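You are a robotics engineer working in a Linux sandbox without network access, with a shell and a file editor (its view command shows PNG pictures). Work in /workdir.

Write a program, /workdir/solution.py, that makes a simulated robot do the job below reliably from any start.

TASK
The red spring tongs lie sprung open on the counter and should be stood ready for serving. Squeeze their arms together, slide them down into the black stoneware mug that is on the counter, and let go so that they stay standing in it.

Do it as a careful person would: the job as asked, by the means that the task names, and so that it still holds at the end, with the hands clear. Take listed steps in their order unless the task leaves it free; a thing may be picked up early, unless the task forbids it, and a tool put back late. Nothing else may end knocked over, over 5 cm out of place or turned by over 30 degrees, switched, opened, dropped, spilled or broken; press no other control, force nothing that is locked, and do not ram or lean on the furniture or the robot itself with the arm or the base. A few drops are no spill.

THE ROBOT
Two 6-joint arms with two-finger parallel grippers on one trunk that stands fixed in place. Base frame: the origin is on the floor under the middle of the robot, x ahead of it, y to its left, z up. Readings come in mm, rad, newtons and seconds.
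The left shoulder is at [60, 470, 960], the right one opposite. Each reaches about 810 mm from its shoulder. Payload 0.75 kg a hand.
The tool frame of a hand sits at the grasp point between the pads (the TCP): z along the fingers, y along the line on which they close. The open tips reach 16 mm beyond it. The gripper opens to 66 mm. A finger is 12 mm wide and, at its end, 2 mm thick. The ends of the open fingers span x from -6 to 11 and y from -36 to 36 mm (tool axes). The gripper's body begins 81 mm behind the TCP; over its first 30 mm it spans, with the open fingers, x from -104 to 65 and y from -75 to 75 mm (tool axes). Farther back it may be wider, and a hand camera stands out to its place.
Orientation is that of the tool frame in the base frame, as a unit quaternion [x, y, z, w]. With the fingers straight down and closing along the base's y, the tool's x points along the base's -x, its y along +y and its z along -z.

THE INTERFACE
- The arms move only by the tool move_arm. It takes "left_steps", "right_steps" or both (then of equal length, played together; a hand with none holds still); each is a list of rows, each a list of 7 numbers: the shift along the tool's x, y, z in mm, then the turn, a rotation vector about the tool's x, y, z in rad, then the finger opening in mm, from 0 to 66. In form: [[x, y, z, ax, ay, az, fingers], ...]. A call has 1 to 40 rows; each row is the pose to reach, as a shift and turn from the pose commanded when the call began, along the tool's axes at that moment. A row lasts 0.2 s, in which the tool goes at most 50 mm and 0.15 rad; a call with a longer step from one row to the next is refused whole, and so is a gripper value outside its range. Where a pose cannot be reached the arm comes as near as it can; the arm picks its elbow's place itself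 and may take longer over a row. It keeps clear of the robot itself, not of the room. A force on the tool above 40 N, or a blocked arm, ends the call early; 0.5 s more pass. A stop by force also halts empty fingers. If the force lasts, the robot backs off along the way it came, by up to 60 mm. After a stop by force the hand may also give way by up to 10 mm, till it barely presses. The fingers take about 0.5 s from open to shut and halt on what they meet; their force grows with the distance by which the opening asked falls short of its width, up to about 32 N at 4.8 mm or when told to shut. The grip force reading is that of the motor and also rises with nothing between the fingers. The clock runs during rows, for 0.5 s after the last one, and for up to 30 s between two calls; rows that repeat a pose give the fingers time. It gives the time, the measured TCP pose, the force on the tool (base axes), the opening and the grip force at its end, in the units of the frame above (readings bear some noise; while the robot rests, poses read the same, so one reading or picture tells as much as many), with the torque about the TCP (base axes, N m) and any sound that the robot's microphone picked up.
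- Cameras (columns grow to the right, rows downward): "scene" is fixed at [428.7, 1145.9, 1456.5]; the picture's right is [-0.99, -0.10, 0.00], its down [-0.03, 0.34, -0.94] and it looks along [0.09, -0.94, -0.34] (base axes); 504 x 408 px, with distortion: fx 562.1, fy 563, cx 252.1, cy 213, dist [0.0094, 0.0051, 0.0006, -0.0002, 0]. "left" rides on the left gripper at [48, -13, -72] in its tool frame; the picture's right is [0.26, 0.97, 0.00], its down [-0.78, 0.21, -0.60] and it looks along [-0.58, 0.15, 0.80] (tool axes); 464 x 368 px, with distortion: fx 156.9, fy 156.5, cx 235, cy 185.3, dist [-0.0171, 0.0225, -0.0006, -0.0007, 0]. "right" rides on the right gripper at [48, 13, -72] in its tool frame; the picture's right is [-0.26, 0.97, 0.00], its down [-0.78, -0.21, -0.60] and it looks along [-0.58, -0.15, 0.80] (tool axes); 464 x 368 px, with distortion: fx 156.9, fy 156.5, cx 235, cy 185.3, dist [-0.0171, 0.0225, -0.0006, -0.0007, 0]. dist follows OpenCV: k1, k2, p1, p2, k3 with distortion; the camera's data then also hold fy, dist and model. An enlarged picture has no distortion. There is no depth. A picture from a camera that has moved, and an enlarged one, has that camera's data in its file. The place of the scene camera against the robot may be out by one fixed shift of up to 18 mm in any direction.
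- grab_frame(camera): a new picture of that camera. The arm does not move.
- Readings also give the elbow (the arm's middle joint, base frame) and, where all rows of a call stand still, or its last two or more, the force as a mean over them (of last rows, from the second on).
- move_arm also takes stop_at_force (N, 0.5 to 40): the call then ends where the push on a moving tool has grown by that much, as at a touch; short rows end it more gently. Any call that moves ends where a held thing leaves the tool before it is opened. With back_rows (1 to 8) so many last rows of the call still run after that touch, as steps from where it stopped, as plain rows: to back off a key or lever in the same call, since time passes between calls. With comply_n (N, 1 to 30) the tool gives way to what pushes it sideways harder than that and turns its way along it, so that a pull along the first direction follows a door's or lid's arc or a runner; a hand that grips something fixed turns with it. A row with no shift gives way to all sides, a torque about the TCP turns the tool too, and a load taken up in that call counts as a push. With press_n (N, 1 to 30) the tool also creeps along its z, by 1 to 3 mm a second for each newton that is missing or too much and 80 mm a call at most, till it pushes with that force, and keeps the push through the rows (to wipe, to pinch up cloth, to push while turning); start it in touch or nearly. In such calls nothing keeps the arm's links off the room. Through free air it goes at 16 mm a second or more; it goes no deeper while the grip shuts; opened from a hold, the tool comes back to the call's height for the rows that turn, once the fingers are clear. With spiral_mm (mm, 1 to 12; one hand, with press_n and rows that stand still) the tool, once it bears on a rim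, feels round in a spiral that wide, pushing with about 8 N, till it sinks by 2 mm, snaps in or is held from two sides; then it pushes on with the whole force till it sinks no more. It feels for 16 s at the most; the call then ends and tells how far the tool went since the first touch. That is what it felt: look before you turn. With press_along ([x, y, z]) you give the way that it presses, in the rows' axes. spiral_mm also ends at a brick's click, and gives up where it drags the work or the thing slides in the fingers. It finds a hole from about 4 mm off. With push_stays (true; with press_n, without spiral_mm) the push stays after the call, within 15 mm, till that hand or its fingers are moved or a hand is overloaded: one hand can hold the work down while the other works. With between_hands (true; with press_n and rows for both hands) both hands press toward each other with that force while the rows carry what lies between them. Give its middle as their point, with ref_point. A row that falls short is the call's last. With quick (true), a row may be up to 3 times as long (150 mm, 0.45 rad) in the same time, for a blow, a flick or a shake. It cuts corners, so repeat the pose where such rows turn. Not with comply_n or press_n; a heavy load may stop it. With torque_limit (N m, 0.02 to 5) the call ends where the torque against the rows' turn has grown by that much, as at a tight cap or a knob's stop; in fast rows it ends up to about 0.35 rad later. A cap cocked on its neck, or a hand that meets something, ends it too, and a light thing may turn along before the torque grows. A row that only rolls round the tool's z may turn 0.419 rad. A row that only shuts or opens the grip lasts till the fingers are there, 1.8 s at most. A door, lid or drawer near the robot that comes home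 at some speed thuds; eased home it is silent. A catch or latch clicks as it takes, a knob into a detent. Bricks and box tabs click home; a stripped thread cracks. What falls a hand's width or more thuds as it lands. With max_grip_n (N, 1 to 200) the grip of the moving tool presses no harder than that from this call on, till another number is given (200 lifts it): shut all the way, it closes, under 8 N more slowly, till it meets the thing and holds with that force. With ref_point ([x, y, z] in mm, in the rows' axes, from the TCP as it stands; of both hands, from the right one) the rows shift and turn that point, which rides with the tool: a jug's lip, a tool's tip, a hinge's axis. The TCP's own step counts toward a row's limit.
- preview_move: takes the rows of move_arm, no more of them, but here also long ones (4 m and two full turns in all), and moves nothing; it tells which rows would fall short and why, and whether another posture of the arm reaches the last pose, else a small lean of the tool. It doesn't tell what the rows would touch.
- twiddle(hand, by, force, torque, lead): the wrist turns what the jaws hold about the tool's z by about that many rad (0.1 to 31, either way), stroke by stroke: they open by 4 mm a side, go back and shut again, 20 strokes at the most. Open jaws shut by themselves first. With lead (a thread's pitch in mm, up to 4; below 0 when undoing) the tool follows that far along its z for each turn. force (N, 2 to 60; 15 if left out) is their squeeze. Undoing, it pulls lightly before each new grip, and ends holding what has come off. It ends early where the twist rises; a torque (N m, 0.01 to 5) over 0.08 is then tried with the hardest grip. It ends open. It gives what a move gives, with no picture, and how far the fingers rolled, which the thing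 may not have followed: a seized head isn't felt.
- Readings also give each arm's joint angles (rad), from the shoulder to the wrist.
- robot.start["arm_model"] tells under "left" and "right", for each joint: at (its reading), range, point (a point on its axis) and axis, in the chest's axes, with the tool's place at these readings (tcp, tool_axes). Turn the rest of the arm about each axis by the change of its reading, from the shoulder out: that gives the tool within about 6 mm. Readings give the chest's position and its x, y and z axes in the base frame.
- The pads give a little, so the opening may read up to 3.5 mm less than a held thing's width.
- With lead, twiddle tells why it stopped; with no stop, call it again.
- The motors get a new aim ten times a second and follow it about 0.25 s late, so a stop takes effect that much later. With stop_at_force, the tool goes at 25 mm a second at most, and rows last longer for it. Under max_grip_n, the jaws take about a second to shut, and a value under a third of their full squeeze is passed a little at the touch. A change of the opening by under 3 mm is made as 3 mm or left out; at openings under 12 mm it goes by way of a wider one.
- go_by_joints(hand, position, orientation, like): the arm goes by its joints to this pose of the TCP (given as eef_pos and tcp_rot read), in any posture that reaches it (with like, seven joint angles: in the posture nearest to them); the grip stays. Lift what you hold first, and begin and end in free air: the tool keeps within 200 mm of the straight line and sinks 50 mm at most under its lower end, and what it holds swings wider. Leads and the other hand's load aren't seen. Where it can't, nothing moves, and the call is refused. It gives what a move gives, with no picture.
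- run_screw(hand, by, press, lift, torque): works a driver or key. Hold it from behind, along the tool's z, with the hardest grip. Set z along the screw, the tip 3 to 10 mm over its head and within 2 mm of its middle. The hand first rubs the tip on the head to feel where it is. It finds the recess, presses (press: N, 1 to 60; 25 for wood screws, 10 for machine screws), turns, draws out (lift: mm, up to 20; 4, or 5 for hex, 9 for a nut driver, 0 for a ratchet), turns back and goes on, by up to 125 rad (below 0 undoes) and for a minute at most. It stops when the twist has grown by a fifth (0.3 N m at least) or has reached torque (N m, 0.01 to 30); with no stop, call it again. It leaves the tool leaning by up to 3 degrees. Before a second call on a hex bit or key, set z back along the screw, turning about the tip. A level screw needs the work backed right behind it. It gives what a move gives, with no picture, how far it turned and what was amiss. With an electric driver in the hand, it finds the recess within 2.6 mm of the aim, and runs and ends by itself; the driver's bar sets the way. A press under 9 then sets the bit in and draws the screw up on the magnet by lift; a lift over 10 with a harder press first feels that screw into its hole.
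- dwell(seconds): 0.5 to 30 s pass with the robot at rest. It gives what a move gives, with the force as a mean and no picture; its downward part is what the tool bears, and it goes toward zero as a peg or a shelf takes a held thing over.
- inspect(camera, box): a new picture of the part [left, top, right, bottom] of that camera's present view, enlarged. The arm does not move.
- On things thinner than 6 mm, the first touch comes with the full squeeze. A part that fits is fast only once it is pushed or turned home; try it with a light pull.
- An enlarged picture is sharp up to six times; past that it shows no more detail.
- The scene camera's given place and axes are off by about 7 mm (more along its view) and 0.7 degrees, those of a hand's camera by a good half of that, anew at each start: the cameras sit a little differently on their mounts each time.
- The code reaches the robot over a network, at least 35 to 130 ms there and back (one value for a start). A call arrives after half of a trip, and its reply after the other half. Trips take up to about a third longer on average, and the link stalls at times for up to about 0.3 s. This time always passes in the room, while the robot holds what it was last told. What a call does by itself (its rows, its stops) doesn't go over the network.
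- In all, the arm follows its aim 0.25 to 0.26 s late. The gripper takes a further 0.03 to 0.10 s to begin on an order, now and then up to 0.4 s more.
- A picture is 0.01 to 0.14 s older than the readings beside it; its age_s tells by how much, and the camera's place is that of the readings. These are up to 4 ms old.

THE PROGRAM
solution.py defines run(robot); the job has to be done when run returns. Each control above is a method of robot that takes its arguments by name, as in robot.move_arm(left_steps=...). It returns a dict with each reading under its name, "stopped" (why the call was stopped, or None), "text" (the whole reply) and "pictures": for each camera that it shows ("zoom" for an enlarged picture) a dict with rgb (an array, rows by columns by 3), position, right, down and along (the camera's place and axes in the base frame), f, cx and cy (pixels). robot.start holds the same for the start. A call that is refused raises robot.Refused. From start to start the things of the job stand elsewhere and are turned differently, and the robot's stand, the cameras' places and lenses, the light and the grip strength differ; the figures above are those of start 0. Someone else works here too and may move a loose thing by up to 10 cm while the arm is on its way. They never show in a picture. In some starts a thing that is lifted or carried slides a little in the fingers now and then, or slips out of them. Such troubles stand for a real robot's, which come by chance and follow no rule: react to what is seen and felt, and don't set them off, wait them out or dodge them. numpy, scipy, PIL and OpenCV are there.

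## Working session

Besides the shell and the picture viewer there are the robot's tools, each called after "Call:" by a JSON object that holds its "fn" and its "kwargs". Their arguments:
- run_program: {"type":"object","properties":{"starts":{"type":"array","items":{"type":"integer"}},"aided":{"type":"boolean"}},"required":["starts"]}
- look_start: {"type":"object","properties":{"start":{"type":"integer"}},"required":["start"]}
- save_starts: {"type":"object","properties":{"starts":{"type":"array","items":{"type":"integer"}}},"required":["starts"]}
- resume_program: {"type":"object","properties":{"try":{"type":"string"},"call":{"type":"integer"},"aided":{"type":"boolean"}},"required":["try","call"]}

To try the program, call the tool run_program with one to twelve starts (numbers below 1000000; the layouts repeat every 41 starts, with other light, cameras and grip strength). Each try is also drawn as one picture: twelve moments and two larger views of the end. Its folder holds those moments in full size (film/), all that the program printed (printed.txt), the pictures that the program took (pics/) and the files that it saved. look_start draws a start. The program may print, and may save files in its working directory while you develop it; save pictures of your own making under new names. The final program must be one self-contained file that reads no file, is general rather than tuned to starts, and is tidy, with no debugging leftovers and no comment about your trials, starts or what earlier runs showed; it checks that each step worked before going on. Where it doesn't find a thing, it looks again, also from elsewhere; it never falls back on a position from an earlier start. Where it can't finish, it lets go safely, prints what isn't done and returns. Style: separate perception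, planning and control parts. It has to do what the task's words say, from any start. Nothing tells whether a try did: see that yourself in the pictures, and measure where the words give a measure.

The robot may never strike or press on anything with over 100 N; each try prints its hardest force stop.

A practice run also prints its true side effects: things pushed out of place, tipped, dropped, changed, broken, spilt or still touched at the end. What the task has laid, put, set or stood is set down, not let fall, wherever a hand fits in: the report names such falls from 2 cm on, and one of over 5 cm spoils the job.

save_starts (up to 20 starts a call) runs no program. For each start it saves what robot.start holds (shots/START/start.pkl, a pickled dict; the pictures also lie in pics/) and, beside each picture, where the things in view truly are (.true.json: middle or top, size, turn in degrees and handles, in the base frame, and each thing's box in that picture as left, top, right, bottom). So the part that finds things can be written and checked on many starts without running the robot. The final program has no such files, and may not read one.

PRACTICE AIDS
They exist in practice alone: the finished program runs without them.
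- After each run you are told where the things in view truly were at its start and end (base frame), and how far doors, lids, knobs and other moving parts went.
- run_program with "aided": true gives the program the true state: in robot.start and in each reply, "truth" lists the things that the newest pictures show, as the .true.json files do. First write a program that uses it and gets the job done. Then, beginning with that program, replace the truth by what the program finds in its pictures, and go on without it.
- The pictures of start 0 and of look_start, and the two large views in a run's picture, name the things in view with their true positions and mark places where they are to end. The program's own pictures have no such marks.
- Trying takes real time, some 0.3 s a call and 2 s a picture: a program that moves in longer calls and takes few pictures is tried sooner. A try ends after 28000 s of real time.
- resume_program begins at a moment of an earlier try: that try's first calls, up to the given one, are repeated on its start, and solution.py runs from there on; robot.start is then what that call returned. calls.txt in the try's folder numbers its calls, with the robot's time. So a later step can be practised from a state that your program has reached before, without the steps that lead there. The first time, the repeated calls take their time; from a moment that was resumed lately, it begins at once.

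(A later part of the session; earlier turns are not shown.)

```bash
cd /workdir; ls; ls runs | tail -20; wc -l src/*.py; cut -c1-220 runs/030_start126/events.txt | head -120
```

```text
build.sh
dev
m.png
m2.png
pics
runs
sheet0.png
sheet1.png
sheet2.png
shots
solution.py
src
src_bak2
src_bak3
src_bak4
start0
tools_sheet.py
027_start62
027_start66
028_start57
029_start52
029_start67
029_start84
029_start94
029_start99
030_start123
030_start124
030_start125
030_start126
030_start127
030_start129
030_start130
030_start131
030_start132
030_start133
030_start136
030_start91
  144 src/a_head.py
  567 src/b_see.py
  481 src/c_plan.py
  146 src/d_control.py
  437 src/e_job.py
 1775 total
[1] find_mug scene grab 0.79 [ 490. -296.  931.] lean [-0. -0.] 0.5s
[2] find_mug left grab 0.38 [609.  -1. 954.] lean [-2.  1.] 0.1s
[3] find_mug right grab 0.85 [ 482. -253.  922.] lean [ 1. -2.] 0.2s
[6] locate_edge 326.0
[7] find_lying_tongs scene grab 0.73 [ 481. -112.  938.] dir [ 0.96  0.28 -0.  ] sp 0.107 err [  2. -22.   3.] 0.8s
[8] find_lying_tongs scene insp 0.67 [ 478. -122.  943.] dir [ 0.95  0.31 -0.02] sp 0.098 err [ -1. -32.   8.] 0.9s
[8] plan right s145 p20 r-7 f0 STAND None
[9] follow left [ 297.  471. 1186.] err [-3.2  0.9  6.5] q [-0.  -0.6  1.7  0.   1.6 -0. ] F7 gap 65.9 t8.7
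[10] follow right [ 470. -133. 1061.] err [-1.   2.6 -4.6] q [ 0.8  0.4  1.  -0.3  1.5  0.4] F23 gap 65.9 t11.5
[11] find_lying_tongs right grab 0.82 [478. -81. 933.] dir [ 0.96  0.28 -0.01] sp 0.114 err [-1.  9. -2.] 0.4s
[11] plan right s120 p20 r0 f0 STAND None
[11] approach neighbours 0 gap inf
[12] follow right [487. -80. 984.] err [ 0.8 -0.9 -1.1] q [ 0.8  0.6  1.  -0.2  1.3  0.5] F23 gap 65.9 t14.6
[13] track_lying_tongs right grab 0.00  0.0s
[14] follow right [ 472.  -93. 1039.] err [-0.3  0.3 -6. ] q [ 0.8  0.5  0.9 -0.2  1.4  0.5] F9 gap 65.9 t16.5
[15] follow right [ 223. -639. 1186.] err [-7.   0.9  6.4] q [-0.8 -0.6  1.7  0.   1.6 -0. ] F13 gap 65.9 t23.1
[16] find_mug scene grab 0.81 [ 489. -298.  933.] lean [ 0. -0.] err [ -6. -32.  13.] 0.6s
[17] find_lying_tongs scene grab 0.60 [ 477. -165.  934.] dir [0.84 0.54 0.  ] sp 0.104 err [  4. -15.  -1.] 0.8s
[18] find_lying_tongs scene insp 0.57 [ 473. -179.  944.] dir [ 0.84  0.55 -0.02] sp 0.100 err [ -0. -29.   9.] 0.8s
[18] plan right s145 p5 r-7 f0 STAND None
[19] follow right [ 449. -191. 1068.] err [1.5 1.5 1.2] q [ 0.7  0.4  1.  -0.1  1.6  0.1] F21 gap 65.9 t32.0
[20] find_lying_tongs right grab 0.86 [ 470. -141.  928.] dir [0.85 0.53 0.03] sp 0.111 err [-3.  9. -7.] 0.2s
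[20] plan right s145 p10 r-7 f0 STAND None
[20] approach neighbours 36 gap 58
[21] follow right [ 501. -117.  985.] err [ 0.  -1.1 -0.4] q [ 0.7  0.6  0.9 -0.1  1.4  0.2] F25 gap 65.9 t35.4
[22] track_lying_tongs right grab 0.88 [ 471. -144.  935.] dir [ 0.85  0.53 -0.  ] sp 0.110 err [-2.  6.  0.] 0.0s
[23] follow right [ 509. -118.  970.] err [ 0.6 -0.1  0.3] q [ 0.7  0.7  0.8 -0.1  1.5  0.1] F28 gap 65.9 t37.0
[24] track_lying_tongs right grab 0.81 [ 472. -143.  936.] dir [ 0.85  0.53 -0.02] sp 0.112 err [-1.  7.  1.] 0.1s
[25] follow right [ 515. -117.  947.] err [ 1.  -0.1 -1. ] q [ 0.7  0.7  0.8 -0.1  1.4  0.1] F7 gap 65.9 t38.6
[26] track_lying_tongs right grab 0.76 [ 473. -143.  936.] dir [ 0.85  0.53 -0.02] sp 0.112 err [0. 7. 1.] 0.1s
[27] grip right gap 54.1 0.2
[28] touch_down [ 516. -117.  942.] F[-5. -4.  7.] t43.2
[29] grip right gap 10.2 27.2
[30] follow right [ 480. -142. 1036.] err [-1.2  3.8 -8.5] q [ 0.7  0.6  0.8 -0.1  1.6  0.1] F9 gap 10.2 t47.3
[31] follow right [ 481. -256. 1178.] err [-2.9 -1.1  4.9] q [ 0.9  0.4  1.1 -1.3  1.8 -1.6] F6 gap 10.2 t55.4
[32] follow left [ 434.  182. 1254.] err [ 5.3 -1.  -6.8] q [-0.3  0.2  0.9 -0.9  1.6  1. ] F26 gap 65.9 t61.4
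[33] find_mug left insp 0.80 [ 517. -251.  918.] lean [-2.  0.] err [22. 15. -2.] 0.2s
[33] find_held_tongs left insp 0.56 [ 496. -239. 1234.] dir [-0.05  0.27 -0.96] sp -0.015 err [ 2. 14. -4.] 0.3s
[33] corrected tips [ -4.   2. 141.] -> [-21.  30. 147.] spin [ 0. -5. -1.] misfit 1.4 from [[-24.0, 55.0, 157.0]] true foot 148.0 tilt 85
[34] follow left [ 173.  -84. 1229.] err [-2.1  0.8  0.7] q [-1.6  0.5  0.6  0.8  1.4 -0.9] F31 gap 65.9 t67.0
[35] find_mug left insp 0.69 [ 484. -287.  949.] lean [-2.  2.] err [-11. -21.  29.] 0.2s
[35] find_held_tongs left insp 0.62 [ 457. -266. 1258.] dir [ 0.06 -0.01 -1.  ] sp -0.015 err [-37. -14.  20.] 0.2s
[35] corrected tips [ -4.   2. 141.] -> [-20.  20. 145.] spin [ 0. -1.  0.] misfit 3.7 from [[-24.0, 55.0, 157.0], [-13.0, 16.0, 144.0]] true foot 147.0 tilt 85
[36] follow left [ 435.  184. 1254.] err [ 1.2  1.4 -0.2] q [-0.3  0.2  0.9 -0.9  1.6  1. ] F13 gap 65.9 t72.5
[37] follow right [ 500. -272. 1167.] err [ 2.9  0.2 -1.7] q [ 0.8  0.4  1.1 -1.3  1.8 -1.6] F22 gap 10.2 t74.1
[38] find_mug left insp 0.81 [ 518. -250.  918.] lean [-2.  0.] err [23. 16. -2.] 0.2s
[38] stays True 0.81/0.81 [0. 0. 0.]
[38] find_held_tongs left insp 0.71 [ 518. -265. 1217.] dir [-0.01  0.02 -1.  ] sp -0.013 err [  4.   2. -11.] 0.2s
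[38] corrected tips [  1.   2. 135.] -> [  2.   1. 136.] spin [-0.  0.  0.] misfit 0.7 from [[4.0, -11.0, 132.0]] true foot 138.0 tilt 86
[39] follow right [ 497. -271. 1137.] err [-0.   0.2 -0.3] q [ 0.8  0.4  1.2 -1.3  1.8 -1.4] F23 gap 10.2 t76.2
[40] stays True 0.74/0.81 [-0.   0.1  0. ]
[40] find_held_tongs left insp 0.71 [ 515. -264. 1188.] dir [-0.    0.04 -1.  ] sp -0.013 err [  4.   2. -10.] 0.2s
[40] corrected tips [ -2.   2. 106.] -> [ -1.   1. 106.] spin [-0.  0.  0.] misfit 0.4 from [[1.0, -8.0, 103.0]] true foot 108.0 tilt 86
[41] follow right [ 494. -272. 1103.] err [-1.8 -1.2  3.9] q [ 0.8  0.4  1.3 -1.3  1.7 -1.3] F4 gap 10.2 t78.6
[42] stays True 0.79/0.81 [ 0.2 -0.  -0. ]
[42] find_held_tongs left insp 0.74 [ 514. -265. 1155.] dir [ 0.    0.08 -1.  ] sp -0.013 err [  6.   3. -10.] 0.2s
[42] corrected tips [-2.  2. 72.] -> [-1.  1. 72.] spin [0. 0. 0.] misfit 0.2 from [[-0.0, -2.0, 70.0]] true foot 74.0 tilt 86
[43] follow right [ 496. -269. 1031.] err [0.3 0.6 0.4] q [ 0.8  0.5  1.4 -1.3  1.7 -1.1] F5 gap 10.2 t81.4
[44] stays False 0.47/0.81 [ 0.   0.  -0.2]
[44] lower False tips [-1.  3.  0.]
[45] follow right [ 498. -268. 1163.] err [ 1.6  1.6 -4.6] q [ 0.8  0.4  1.1 -1.3  1.8 -1.5] F8 gap 10.2 t84.8
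[46] follow left [ 295.  468. 1185.] err [-4.8 -1.9  4.9] q [-0.  -0.6  1.7 -0.   1.6 -0. ] F11 gap 65.9 t90.7
[47] follow left [ 400.  162. 1256.] err [ 4.8  1.  -5. ] q [-0.4  0.1  1.1 -0.8  1.4  0.9] F21 gap 65.9 t96.3
[48] find_mug left insp 0.77 [ 515. -250.  921.] lean [-2.  0.] err [20. 16.  1.] 0.2s
[48] find_held_tongs left insp 0.65 [ 512. -271. 1222.] dir [-0.04  0.22 -0.98] sp -0.016 err [ 2. -7. -6.] 0.3s
[48] corrected tips [ -1.   4. 136.] -> [ -3.   6. 136.] spin [ 0. -4. -2.] misfit 0.5 from [[-5.0, 15.0, 140.0]] true foot 138.0 tilt 85
[49] follow left [ 207.  -70. 1232.] err [-0.3 -1.8  3.2] q [-1.5  0.3  0.9  0.6  1.2 -0.8] F28 gap 65.9 t101.2
[50] find_mug left insp 0.78 [ 483. -287.  950.] lean [-2.  3.] err [-12. -21.  30.] 0.2s
[50] find_held_tongs left insp 0.55 [ 468. -273. 1248.] dir [ 0.11 -0.05 -0.99] sp -0.015 err [-41.  -9.  19.] 0.2s
[50] corrected tips [ -1.   4. 138.] -> [ -2.   6. 137.] spin [-0. -1. -1.] misfit 2.0 from [[-5.0, 15.0, 140.0], [7.0, -0.0, 133.0]] true foot 139.0 tilt 85
[51] follow left [ 400.  164. 1255.] err [ 0.3  2.5 -0.7] q [-0.4  0.1  1.1 -0.8  1.4  0.9] F23 gap 65.9 t105.8
[52] follow right [ 501. -276. 1169.] err [ 0.2 -1.8  0.9] q [ 0.8  0.4  1.1 -1.3  1.8 -1.6] F11 gap 10.2 t107.2
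[53] find_mug left insp 0.79 [ 515. -253.  918.] lean [-2. -0.] err [20. 13. -2.] 0.1s
[53] stays True 0.78/0.79 [0.  0.  0.1]
[53] find_held_tongs left insp 0.64 [ 519. -274. 1221.] dir [-0.07  0.12 -0.99] sp -0.015 err [ 2. -1. -8.] 0.2s
[53] corrected tips [ -3.   2. 138.] -> [ -4.   1. 139.] spin [ 0. -0.  0.] misfit 0.1 from [[-3.0, -0.0, 138.0]] true foot 139.0 tilt 83
[54] follow right [ 500. -273. 1136.] err [-0.1  0.7 -1.1] q [ 0.8  0.4  1.2 -1.3  1.7 -1.5] F11 gap 10.2 t109.4
[55] stays True 0.65/0.79 [0.2 0.  0.1]
[55] find_held_tongs left insp 0.66 [ 519. -269. 1189.] dir [-0.05  0.1  -0.99] sp -0.015 err [ 3.  1. -8.] 0.2s
[55] corrected tips [ -3.   4. 105.] -> [ -2.   4. 106.] spin [-0.  0.  0.] misfit 0.1 from [[-2.0, 2.0, 106.0]] true foot 106.0 tilt 83
[56] follow right [ 501. -273. 1096.] err [ 0.6 -0.4 -2. ] q [ 0.8  0.5  1.3 -1.3  1.7 -1.4] F5 gap 10.2 t111.8
[57] stays True 0.74/0.79 [ 0.   0.1 -0.1]
[57] find_held_tongs left insp 0.64 [ 520. -267. 1150.] dir [-0.05  0.1  -0.99] sp -0.014 err [ 3.  4. -7.] 0.2s
[57] corrected tips [-2.  3. 66.] -> [-1.  3. 66.] spin [-0.  0. -0.] misfit 0.1 from [[-1.0, 4.0, 66.0]] true foot 67.0 tilt 83
[58] follow right [ 500. -273. 1032.] err [0.5 0.2 2.1] q [ 0.8  0.5  1.4 -1.2  1.6 -1.2] F9 gap 10.2 t114.4
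[59] stays False 0.25/0.79 [0.2 0.1 0. ]
[59] lower False tips [-1.  3.  2.]
[60] follow right [ 501. -273. 1164.] err [ 0.6  0.1 -2.9] q [ 0.8  0.4  1.1 -1.3  1.8 -1.6] F9 gap 10.2 t117.7
[61] follow left [ 298.  468. 1185.] err [-2.3 -1.4  5.5] q [-0.  -0.5  1.7  0.   1.6 -0. ] F14 gap 65.9 t123.3
[62] follow left [ 417.   75. 1223.] err [ 2.4  0.9 -5.4] q [-0.6  0.2  1.  -0.8  1.3  0.8] F25 gap 65.9 t129.0
[63] find_mug left insp 0.76 [ 509. -258.  922.] lean [-2.  0.] err [14.  8.  2.] 0.2s
[63] find_held_tongs left insp 0.55 [ 506. -261. 1232.] dir [-0.1   0.31 -0.95] sp -0.016 err [-9. 10.  5.] 0.3s
[63] corrected tips [ -2.   4. 137.] -> [ -8.  25. 143.] spin [-0. -5. -1.] misfit 0.8 from [[-14.0, 48.0, 153.0]] true foot 137.0 tilt 83
[64] follow left [ 134.  -15. 1261.] err [-0.5 -0.9 -0.4] q [-1.7  0.1  1.   0.7  1.3 -0.9] F27 gap 65.9 t133.8
[65] find_mug left insp 0.67 [ 482. -289.  953.] lean [-2.  2.] err [-13. -23.  33.] 0.2s
[65] find_held_tongs left insp 0.59 [ 477. -286. 1256.] dir [ 0.    0.03 -1.  ] sp -0.016 err [-38. -15.  28.] 0.2s
[65] corrected tips [ -2.   4. 138.] -> [ -4.   8. 138.] spin [0. 0. 1.] misfit 2.4 from [[-14.0, 48.0, 153.0], [-1.0, 5.0, 137.0]] true foot 137.0 tilt 83
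[66] follow left [ 418.   77. 1226.] err [1.4 2.7 2.2] q [-0.6  0.2  1.  -0.8  1.3  0.8] F10 gap 65.9 t138.8
[67] follow right [ 504. -276. 1159.] err [ 2.8  1.3 -7.9] q [ 0.8  0.4  1.1 -1.3  1.8 -1.6] F25 gap 10.2 t140.0
[68] find_mug left insp 0.80 [ 510. -259.  922.] lean [-2.  0.] err [15.  7.  2.] 0.2s
[68] stays True 0.78/0.80 [0.  0.1 0.1]
[68] find_held_tongs left insp 0.64 [ 516. -277. 1216.] dir [-0.06  0.1  -0.99] sp -0.013 err [-4. -3. -3.] 0.2s
[68] corrected tips [ -1.   4. 129.] -> [ -1.   3. 130.] spin [-0.  0.  0.] misfit 0.2 from [[0.0, -1.0, 128.0]] true foot 129.0 tilt 82
[69] follow right [ 501. -276. 1136.] err [0.1 1.1 0.5] q [ 0.8  0.4  1.2 -1.3  1.7 -1.5] F24 gap 10.2 t142.1
[70] stays True 0.59/0.80 [0.1 0.2 0. ]
[70] find_held_tongs left insp 0.64 [ 512. -274. 1191.] dir [-0.03  0.04 -1.  ] sp -0.013 err [-5. -0. -5.] 0.2s
[70] corrected tips [ -3.   5. 107.] -> [ -2.   4. 107.] spin [-0.  0. -0.] misfit 0.5 from [[1.0, -8.0, 103.0]] true foot 106.0 tilt 82
[71] follow right [ 499. -277. 1101.] err [-1.1 -0.9  4.5] q [ 0.8  0.4  1.3 -1.2  1.7 -1.4] F5 gap 10.2 t144.5
[72] stays True 0.62/0.80 [ 0.2  0.2 -0.2]
[72] find_held_tongs left insp 0.66 [ 512. -276. 1158.] dir [-0.02  0.07 -1.  ] sp -0.012 err [-4.  0. -4.] 0.2s
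[72] corrected tips [-3.  4. 73.] -> [-1.  3. 73.] spin [ 0.  0. -0.] misfit 0.4 from [[1.0, -5.0, 70.0]] true foot 72.0 tilt 82
[73] follow right [ 500. -276. 1031.] err [ 0.5 -0.8  3.7] q [ 0.8  0.5  1.4 -1.2  1.6 -1.2] F8 gap 10.2 t147.3
[74] stays False 0.21/0.80 [ 0.1  0.1 -0.1]
[74] lower False tips [-1.  3.  4.]
[75] follow right [ 502. -274. 1155.] err [ 1.9  2.5 -9.3] q [ 0.8  0.4  1.1 -1.3  1.8 -1.5] F9 gap 10.2 t150.5
[76] follow left [ 295.  469. 1186.] err [-5.1 -1.2  6. ] q [-0.  -0.6  1.7 -0.   1.6 -0. ] F13 gap 65.9 t156.3
[77] follow left [ 419.   72. 1223.] err [ 4.5  0.5 -5.7] q [-0.6  0.3  1.  -0.8  1.3  0.8] F24 gap 65.9 t161.9
[78] find_mug left insp 0.80 [ 510. -263.  920.] lean [-2. -0.] err [15.  3. -0.] 0.2s
[78] find_held_tongs left insp 0.57 [ 508. -264. 1221.] dir [-0.09  0.27 -0.96] sp -0.016 err [-9. 10.  1.] 0.3s
[78] corrected tips [ -1.   4. 132.] -> [ -9.  26. 134.] spin [ 0. -4. -1.] misfit 0.6 from [[-13.0, 44.0, 141.0]] true foot 130.0 tilt 81
```

```bash
cd /workdir; cat src/e_job.py
```

```text
# ======================================================================================
# The job
# ======================================================================================

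ROUNDS = 14
SURVEY = ((520, 170), (520, -120), (520, 380), (520, -330), (700, 50))
# How far the held tongs may be off (shift, swing between the pads, tilt across them): when they
# come to the mug, and after one step down.
UNSEEN = np.array([30, 30, 15, 20 * DEG, 5 * DEG])
FOLLOWED = np.array([4, 4, 4, 2 * DEG, 1.5 * DEG])
MISFIT, CLUTTER = 25.0, 0.2
# Tongs that lie nearer than CROWDED to another thing are first slid aside.
CROWDED = 25.0
DESCENT = (ENTRY_HEIGHT, MUG_HEIGHT + 14, MUG_HEIGHT - 24)


class Unfinished(Exception):
    """The job cannot be done."""


def ends_of(tongs):
    return tongs.place([(-20, 0, 0), (TONGS_LENGTH, 0, 0)])


class Job:
    """Ties perception, planning and control together, round by round."""

    def __init__(self, robot):
        self.rig = Rig(robot)
        self.arms = self.rig.arms
        self.planner = Planner({hand: arm.kinematics for hand, arm in self.arms.items()})
        self.mug = None
        self.grasp = self.taken_at = None
        self.at_mug = False  # The tongs are held over the mug, or were let go in it.
        self.misled = False  # The last sighting was no use, so the next is to come from elsewhere.

    def do(self):
        for number in range(ROUNDS):
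            try:
                if number > 0:
                    self.clear_hands()
                if self.round():
                    return
            except Setback as setback:
                print(f"Starting over: {setback}.")
        raise Unfinished("no attempt succeeded")

    def round(self):
        """Look, and carry out the next step with the tongs; True when they stand in the mug."""
        self.locate_mug()
        if self.planner.edge is None:
            self.planner.edge = self.locate_edge()
        if self.at_mug and self.stands():
            return True
        seen = self.locate_tongs()
        self.at_mug = False
        plan, tongs, neighbours = self.approach(seen)
        arm = self.arms[plan.hand]
        print(f"The {plan.hand} hand is to {plan.step.value}.")
        if plan.step is Step.TOPPLE:
            self.topple(arm, plan, tongs)
        elif plan.step is Step.DRAG:
            self.straddle(arm, plan.grasp, tongs)
            self.drag(arm, plan.grasp, plan.shift)
        elif plan.step is Step.RELAY:
            self.pick(arm, plan.grasp, tongs, neighbours)
            self.lay_down(arm)
        else:
            self.pick(arm, plan.grasp, tongs, neighbours)
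            self.stand(arm)
            return self.stands()
        return False

    # ---- Getting about

    def other(self, arm):
        return self.arms[other_hand(arm.hand)]

    def obstacles(self, arm):
        groups = [self.other(arm).balls(), ([self.rig.cameras["scene"].eye], [30.0])]
        if self.at_mug and arm.held is None and self.other(arm).held is None:
            groups.append(standing_room(self.mug))
        return joined(*groups)

    def travel(self, arm, joints):
        if np.abs(joints - arm.joints).max() > 0.05:
            arm.follow(self.planner.way(arm.hand, arm.joints, joints, arm.held, self.mug,
                                        self.obstacles(arm)))

    def travel_over(self, arm, tool):
        """Travel to well above a tool pose at the counter."""
        above = self.planner.lifted(arm.hand, backed_off(tool, HOVER), 75, self.mug, arm.held)
        self.travel(arm, arm.kinematics.inverse(above))

    def rise(self, arm):
        if self.mug is not None and arm.tool.p[2] < CLEAR_Z:
            arm.line(self.planner.lifted(arm.hand, arm.tool, COUNTER_Z + 125 - arm.tool.p[2],
                                         self.mug, arm.held))

    def park(self, arm):
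        self.travel(arm, self.planner.parking(arm.hand, self.rig.cameras["scene"].eye))

    def aim(self, arm, targets, distance, slope, bearings=None, unlike=()):
        """Turn a hand's camera on the targets; False if the arm has no place to do so from."""
        if bearings is None:
            towards = targets[0] - arm.kinematics.shoulder
            bearings = np.array([math.atan2(towards[1], towards[0])])
        joints = self.planner.viewpoint(arm.hand, targets, distance, slope, bearings,
                                        self.obstacles(arm), unlike)
        if joints is not None:
            self.travel(arm, joints)
        return joints is not None

    # ---- Finding things

    def cameras(self, hint=None, from_here=True):
        """Camera after camera to look with: first from where they are, then from elsewhere."""
        if from_here:
            yield from ("scene", *HANDS)
        for x, y in SURVEY if hint is None else (hint[:2], *SURVEY):
            for hand in HANDS if y > 0 else HANDS[::-1]:
                arm = self.arms[hand]
                if arm.held is None:
                    if self.other(arm).held is None:
                        self.park(self.other(arm))
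                    if self.aim(arm, np.array([[x, y, COUNTER_Z + 40]]), 350, 50 * DEG):
                        yield from (hand, "scene")
                        break

    def locate_mug(self):
        """Look until two viewpoints agree on the mug, or one bears out where it was."""
        found = [] if self.mug is None else [(self.mug, self.mug)]
        for name in self.cameras(self.mug):
            view = self.rig.look(name)
            seen = find_mug(view)
            if MUG_HINT < seen.match < MUG_SURE:
                seen = find_mug(self.rig.look(name, [seen.pose.p + UP * 45], 110), seen.pose.p, 50)
            if seen.match < MUG_SEEN:
                continue
            place = np.r_[seen.pose.p[:2], COUNTER_Z]
            for earlier, eye in found:
                if np.linalg.norm(place - earlier) < 55 and np.linalg.norm(view.eye - eye) > 100:
                    nearer = np.linalg.norm(view.eye - place) < np.linalg.norm(eye - earlier)
                    self.mug = place if nearer else earlier
                    return
            found.append((place, view.eye))
        raise Unfinished("the mug was not found")

    def locate_edge(self):
        """Where the counter begins; if no view shows that, it is trusted only from the mug on."""
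        votes = np.zeros(len(EDGE_X))
        for number, name in enumerate(islice(self.cameras(), 9)):
            votes += edge_votes(self.rig.look(name))
            if number >= 2 and votes.max() > EDGE_SEEN:
                return min(EDGE_X[votes.argmax()], self.mug[0])
        return self.mug[0] - MUG_RADIUS

    def locate_tongs(self):
        for name in self.cameras(from_here=not self.misled):
            seen = find_lying_tongs(self.rig.look(name))
            if TONGS_HINT < seen.match < TONGS_SURE:
                seen = find_lying_tongs(self.rig.look(name, ends_of(seen.pose), 70))
            if seen.match > TONGS_SEEN:
                return replace(seen, pose=on_counter(seen.pose))
        raise Unfinished("the tongs were not found lying on the counter")

    def stands(self):
        """Whether a camera shows the tongs standing in the mug."""
        around = self.mug + np.outer([0, TONGS_LENGTH], UP)
        for name in islice(self.cameras(self.mug), 5):
            view = self.rig.look(name, around, 100)
            mug = find_mug(view, self.mug, 100)
            if mug.match > MUG_HINT and find_standing_tongs(view, mug.pose).match > TONGS_SEEN:
                return True
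        return False

    # ---- Taking the tongs and laying them down

    def plan(self, seen):
        joints = {hand: arm.joints for hand, arm in self.arms.items()}
        plan = self.planner.plan(seen, self.mug, joints)
        if plan is None:
            self.misled = True
            raise Setback("the tongs or the mug seem to be out of reach")
        return plan

    def approach(self, seen):
        """Bring a hand over the tongs until its own camera's view bears out the plan.
        Gives the plan, the tongs' pose and what lies close to them."""
        plan = self.plan(seen)
        for _ in range(4):
            arm = self.arms[plan.hand]
            self.park(self.other(arm))
            aimed = seen.pose @ plan.grasp.tool()
            self.travel_over(arm, aimed)
            view = self.rig.look(plan.hand)
            seen = find_lying_tongs(view, seen.pose.R[:, 0])
            self.misled = seen.match < TONGS_SEEN
            if self.misled:
                raise Setback("the tongs were not under the hand")
            plan = self.plan(seen)
            change = aimed.inverse() @ seen.pose @ plan.grasp.tool()
            if (plan.hand == arm.hand and np.linalg.norm(change.p) < 40
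                    and np.linalg.norm(rotation_vector(change.R)) < 20 * DEG):
                return plan, seen.pose, find_neighbours(view, seen.pose, self.planner.edge)
        raise Setback("no steady view of the tongs")

    def straddle(self, arm, grasp, tongs):
        """Lower the fingers round both arms, looking on the way; gives the tongs as last seen."""
        heights = [HOVER, 22, 0]
        for _ in range(9):
            wanted = backed_off(grasp.tool(), heights[0])
            arm.line(tongs @ wanted, pace=15)
            seen = track_lying_tongs(self.rig.look(arm.hand), tongs, grasp.station)
            if seen.match < TONGS_SEEN:
                raise Setback("the tongs moved away from under the hand")
            tongs = seen.pose
            miss = (tongs.inverse() @ arm.tool).p - wanted.p
            if (np.abs(miss) < (14, 5, 7 + heights[0] / 4)).all():
                heights.pop(0)
            if not heights:
                arm.grip(grasp.snug())
                arm.touch_down()
                return tongs
        raise Setback("the fingers did not settle round the tongs")

    def drag(self, arm, grasp, shift):
        """Pinch the tongs so lightly that their tips stay apart, and slide them along."""
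        arm.grip(grasp.width(0.75 * SPREAD_OPEN) - 3)
        arm.line(arm.tool.shifted(shift + 3 * UP), pace=10)

    def topple(self, arm, plan, tongs):
        """Roll tongs that rest on one arm over onto both, with a push on the upper arm."""
        tool = (tongs @ plan.grasp.tool()).shifted(15 * UP)
        arm.line(backed_off(tool, HOVER), pace=15)
        arm.line(tool, pace=15)
        arm.line(tool.shifted(plan.shift), pace=10)

    def pick(self, arm, grasp, tongs, neighbours):
        """Squeeze the tongs' arms together, away from anything they might catch, and lift."""
        tongs = self.straddle(arm, grasp, tongs)
        if neighbour_gap(tongs.place(FOOTPRINT), neighbours) < CROWDED:
            aside = self.planner.sidestep(arm.hand, arm.tool, tongs, self.mug, neighbours)
            self.drag(arm, grasp, aside)
        arm.grip(0)
        if not arm.squeezing:
            raise Setback("the fingers did not close on both arms of the tongs")
        self.grasp, self.taken_at, arm.held = grasp, arm.tool, grasp.held()
        self.rise(arm)

    def laying_pose(self, arm):
        """Where the other hand can take the tongs, else any free spot, else where they lay."""
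        for spots, costs in (self.planner.relay_spots(other_hand(arm.hand), self.mug),
                             self.planner.free_spots(self.mug)):
            cost, tool = self.planner.laying(arm.hand, self.grasp, spots, costs, self.mug)
            if np.isfinite(cost):
                return tool
        return self.taken_at

    def lay_down(self, arm):
        self.draw_out(arm)
        self.at_mug = False
        self.park(self.other(arm))
        tool = self.laying_pose(arm)
        self.travel_over(arm, tool)
        arm.line(backed_off(tool, HOVER))
        arm.line(tool.shifted(8 * UP), pace=10)
        arm.touch_down()
        self.let_go(arm)

    def let_go(self, arm):
        """Open the fingers slowly and draw the hand clear of what was between them."""
        arm.held = None
        arm.grip(OPEN, rows=10)
        if arm.gap < OPEN - 10:
            raise Setback("the fingers did not open")
        if self.at_mug:
            arm.line(self.planner.leaving(arm.hand, arm.tool, self.mug), pace=15)
        elif arm.tool.p[2] < COUNTER_Z + HOVER:
            arm.line(backed_off(arm.tool, HOVER))

    def clear_hands(self):
        """Put down whatever is held and fold both arms back."""
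        for arm in self.arms.values():
            if arm.held is not None and arm.squeezing:
                self.lay_down(arm)
            elif arm.opening < OPEN or arm.gap < OPEN - 10:
                self.let_go(arm)
            self.rise(arm)
        for arm in self.arms.values():
            self.park(arm)

    # ---- Standing them in the mug

    def stand(self, arm):
        """Lower the squeezed tongs onto the mug's floor, let go and take the hand away."""
        for _ in range(5):
            bearing, held = self.hold_over_mug(arm), arm.held
            camera = self.size_up(arm, bearing)
            if camera is None:
                self.locate_mug()
            elif held.R[:, 0] @ arm.held.R[:, 0] > math.cos(14 * DEG):
                if self.lower(arm, camera, bearing):
                    self.let_go(arm)
                    self.park(arm)
                    return
                self.draw_out(arm)
        raise Setback("the tips could not be brought into the mug")

    def hold_over_mug(self, arm):
        """Bring the tongs upright over the mug; gives the hand's bearing."""
        cost, bearing, lean = self.planner.insertion(arm.hand, arm.held, self.mug)
        if not np.isfinite(cost):
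            raise Setback("this hand does not reach the mug")
        self.park(self.other(arm))
        entry = upright(self.mug, bearing, lean, ENTRY_HEIGHT)
        self.travel(arm, arm.kinematics.inverse(entry @ arm.held.inverse()))
        self.at_mug = True
        return bearing

    def over_mug(self, arm):
        """The held tongs in the mug's frame, as the readings have them."""
        return (arm.tool @ arm.held).shifted(-self.mug)

    def adopt(self, arm, tongs):
        """Set the mug's place and the hold so that the readings agree with what was seen."""
        pinch = self.grasp.station
        self.mug = np.r_[((arm.tool @ arm.held).along(pinch) - tongs.along(pinch))[:2], COUNTER_Z]
        arm.held = arm.tool.inverse() @ tongs.shifted(self.mug)

    def watch(self, camera):
        return self.rig.look(camera, self.mug + np.outer([20, ENTRY_HEIGHT + 220], UP), 95)

    def glimpse(self, arm, camera, tongs=None):
        """See the held tongs against the mug, near `tongs` in its frame if that much is known."""
        view = self.watch(camera)
        mug = find_mug(view, self.mug, 130)
        if mug.match < MUG_SEEN:
            return None
        if tongs is None:
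            seen = find_held_tongs(view, arm.tool @ arm.held, 60, 48 * DEG)
        else:
            seen = find_held_tongs(view, mug.pose @ tongs, 36, 12 * DEG)
        return Glimpse.of(view, mug.pose, seen.pose) if seen.match > HELD_SEEN else None

    def sides(self, watcher, bearing):
        """Cameras on the room over the mug: the watcher's from side after side, then the scene."""
        targets, sights = self.mug + np.outer([150, 260, 370], UP), []
        bearings = bearing + np.array([-90, 90]) * DEG
        while len(sights) < 3 and self.aim(watcher, targets, 320, 32 * DEG, bearings, sights):
            sights.append(unit(targets[0] - watcher.tool.place([HAND_CAMERA])[0]))
            yield watcher.hand
        yield "scene"

    def size_up(self, arm, bearing):
        """See the held tongs against the mug from at least two sides if that can be done.
        Gives the camera that is left watching them, or None if they were not seen."""
        watcher, tongs, glimpses, posts = self.other(arm), None, [], []
        for camera in self.sides(watcher, bearing):
            glimpse = self.glimpse(arm, camera, tongs)
            if glimpse is None:
                continue
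            fitted, misfit = corrected(self.over_mug(arm), self.grasp.station, UNSEEN,
                                       [*glimpses, glimpse])
            if misfit < 2 * MISFIT:
                tongs = fitted
                glimpses.append(glimpse)
                posts.append((max(glimpse.clutter, CLUTTER), camera, watcher.joints))
                if len(posts) > 1 and min(g.clutter for g in glimpses) <= CLUTTER:
                    break
        if not posts:
            return None
        self.adopt(arm, tongs)
        _, camera, joints = min(posts, key=lambda post: post[0])
        self.travel(watcher, joints)
        return camera

    def lower(self, arm, camera, bearing):
        """Go down step by step while the tips stay over the mug's middle and the mug stays put."""
        cost, bearing, lean = self.planner.insertion(arm.hand, arm.held, self.mug,
                                                     bearing + np.arange(-12, 13, 6) * DEG)
        if not np.isfinite(cost):
            return False
        heights, mug = list(DESCENT), None
        for _ in range(8):
            wanted = upright(np.zeros(3), bearing, lean, heights[0])
            arm.line(wanted.shifted(self.mug) @ arm.held.inverse(), pace=12)
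            view = self.watch(camera)
            mug = mug or find_mug(view, self.mug, 100)
            if mug.match < MUG_SEEN or not mug_stays(view, mug):
                return False
            if heights[0] < MUG_HEIGHT:
                view.block_mug(mug.pose)
            seen = find_held_tongs(view, mug.pose @ self.over_mug(arm), 18, 6 * DEG)
            if seen.match < HELD_SEEN:
                return False
            tongs, misfit = corrected(self.over_mug(arm), self.grasp.station, FOLLOWED,
                                      [Glimpse.of(view, mug.pose, seen.pose)])
            if misfit > MISFIT:
                return False
            self.adopt(arm, tongs)
            miss = tongs.along(TONGS_LENGTH) - wanted.along(TONGS_LENGTH)
            if np.linalg.norm(miss[:2]) < 10 and miss[2] < 14:
                heights.pop(0)
            if not heights:
                bottom = upright(self.mug, bearing, lean, MUG_FLOOR - 4)
                return (self.sink(arm, bottom @ arm.held.inverse())
                        and mug_stays(self.watch(camera), mug))
        return False

    def sink(self, arm, tool):
        """Go the rest of the way down, the tips out of sight; False if the hand is held up."""
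        for _ in range(2):
            arm.line(tool, pace=12)
            if arm.tool.p[2] < tool.p[2] + 5:
                break
        return arm.tool.p[2] < tool.p[2] + 15

    def draw_out(self, arm):
        """Lift tongs that are held at the mug until their tips are well above its rim."""
        rise = ENTRY_HEIGHT - self.over_mug(arm).along(TONGS_LENGTH)[2]
        if self.at_mug and rise > 10:
            arm.line(arm.tool.shifted(rise * UP), pace=15)


def run(robot):
    job = Job(robot)
    try:
        job.do()
        print("Done: the tongs stand in the mug.")
    except Unfinished as reason:
        print(f"Not done: the tongs were not stood in the mug, because {reason}.")
    for _ in range(3):
        try:
            return job.clear_hands()
        except Setback as setback:
            print(f"The hands are not yet clear: {setback}.")
```

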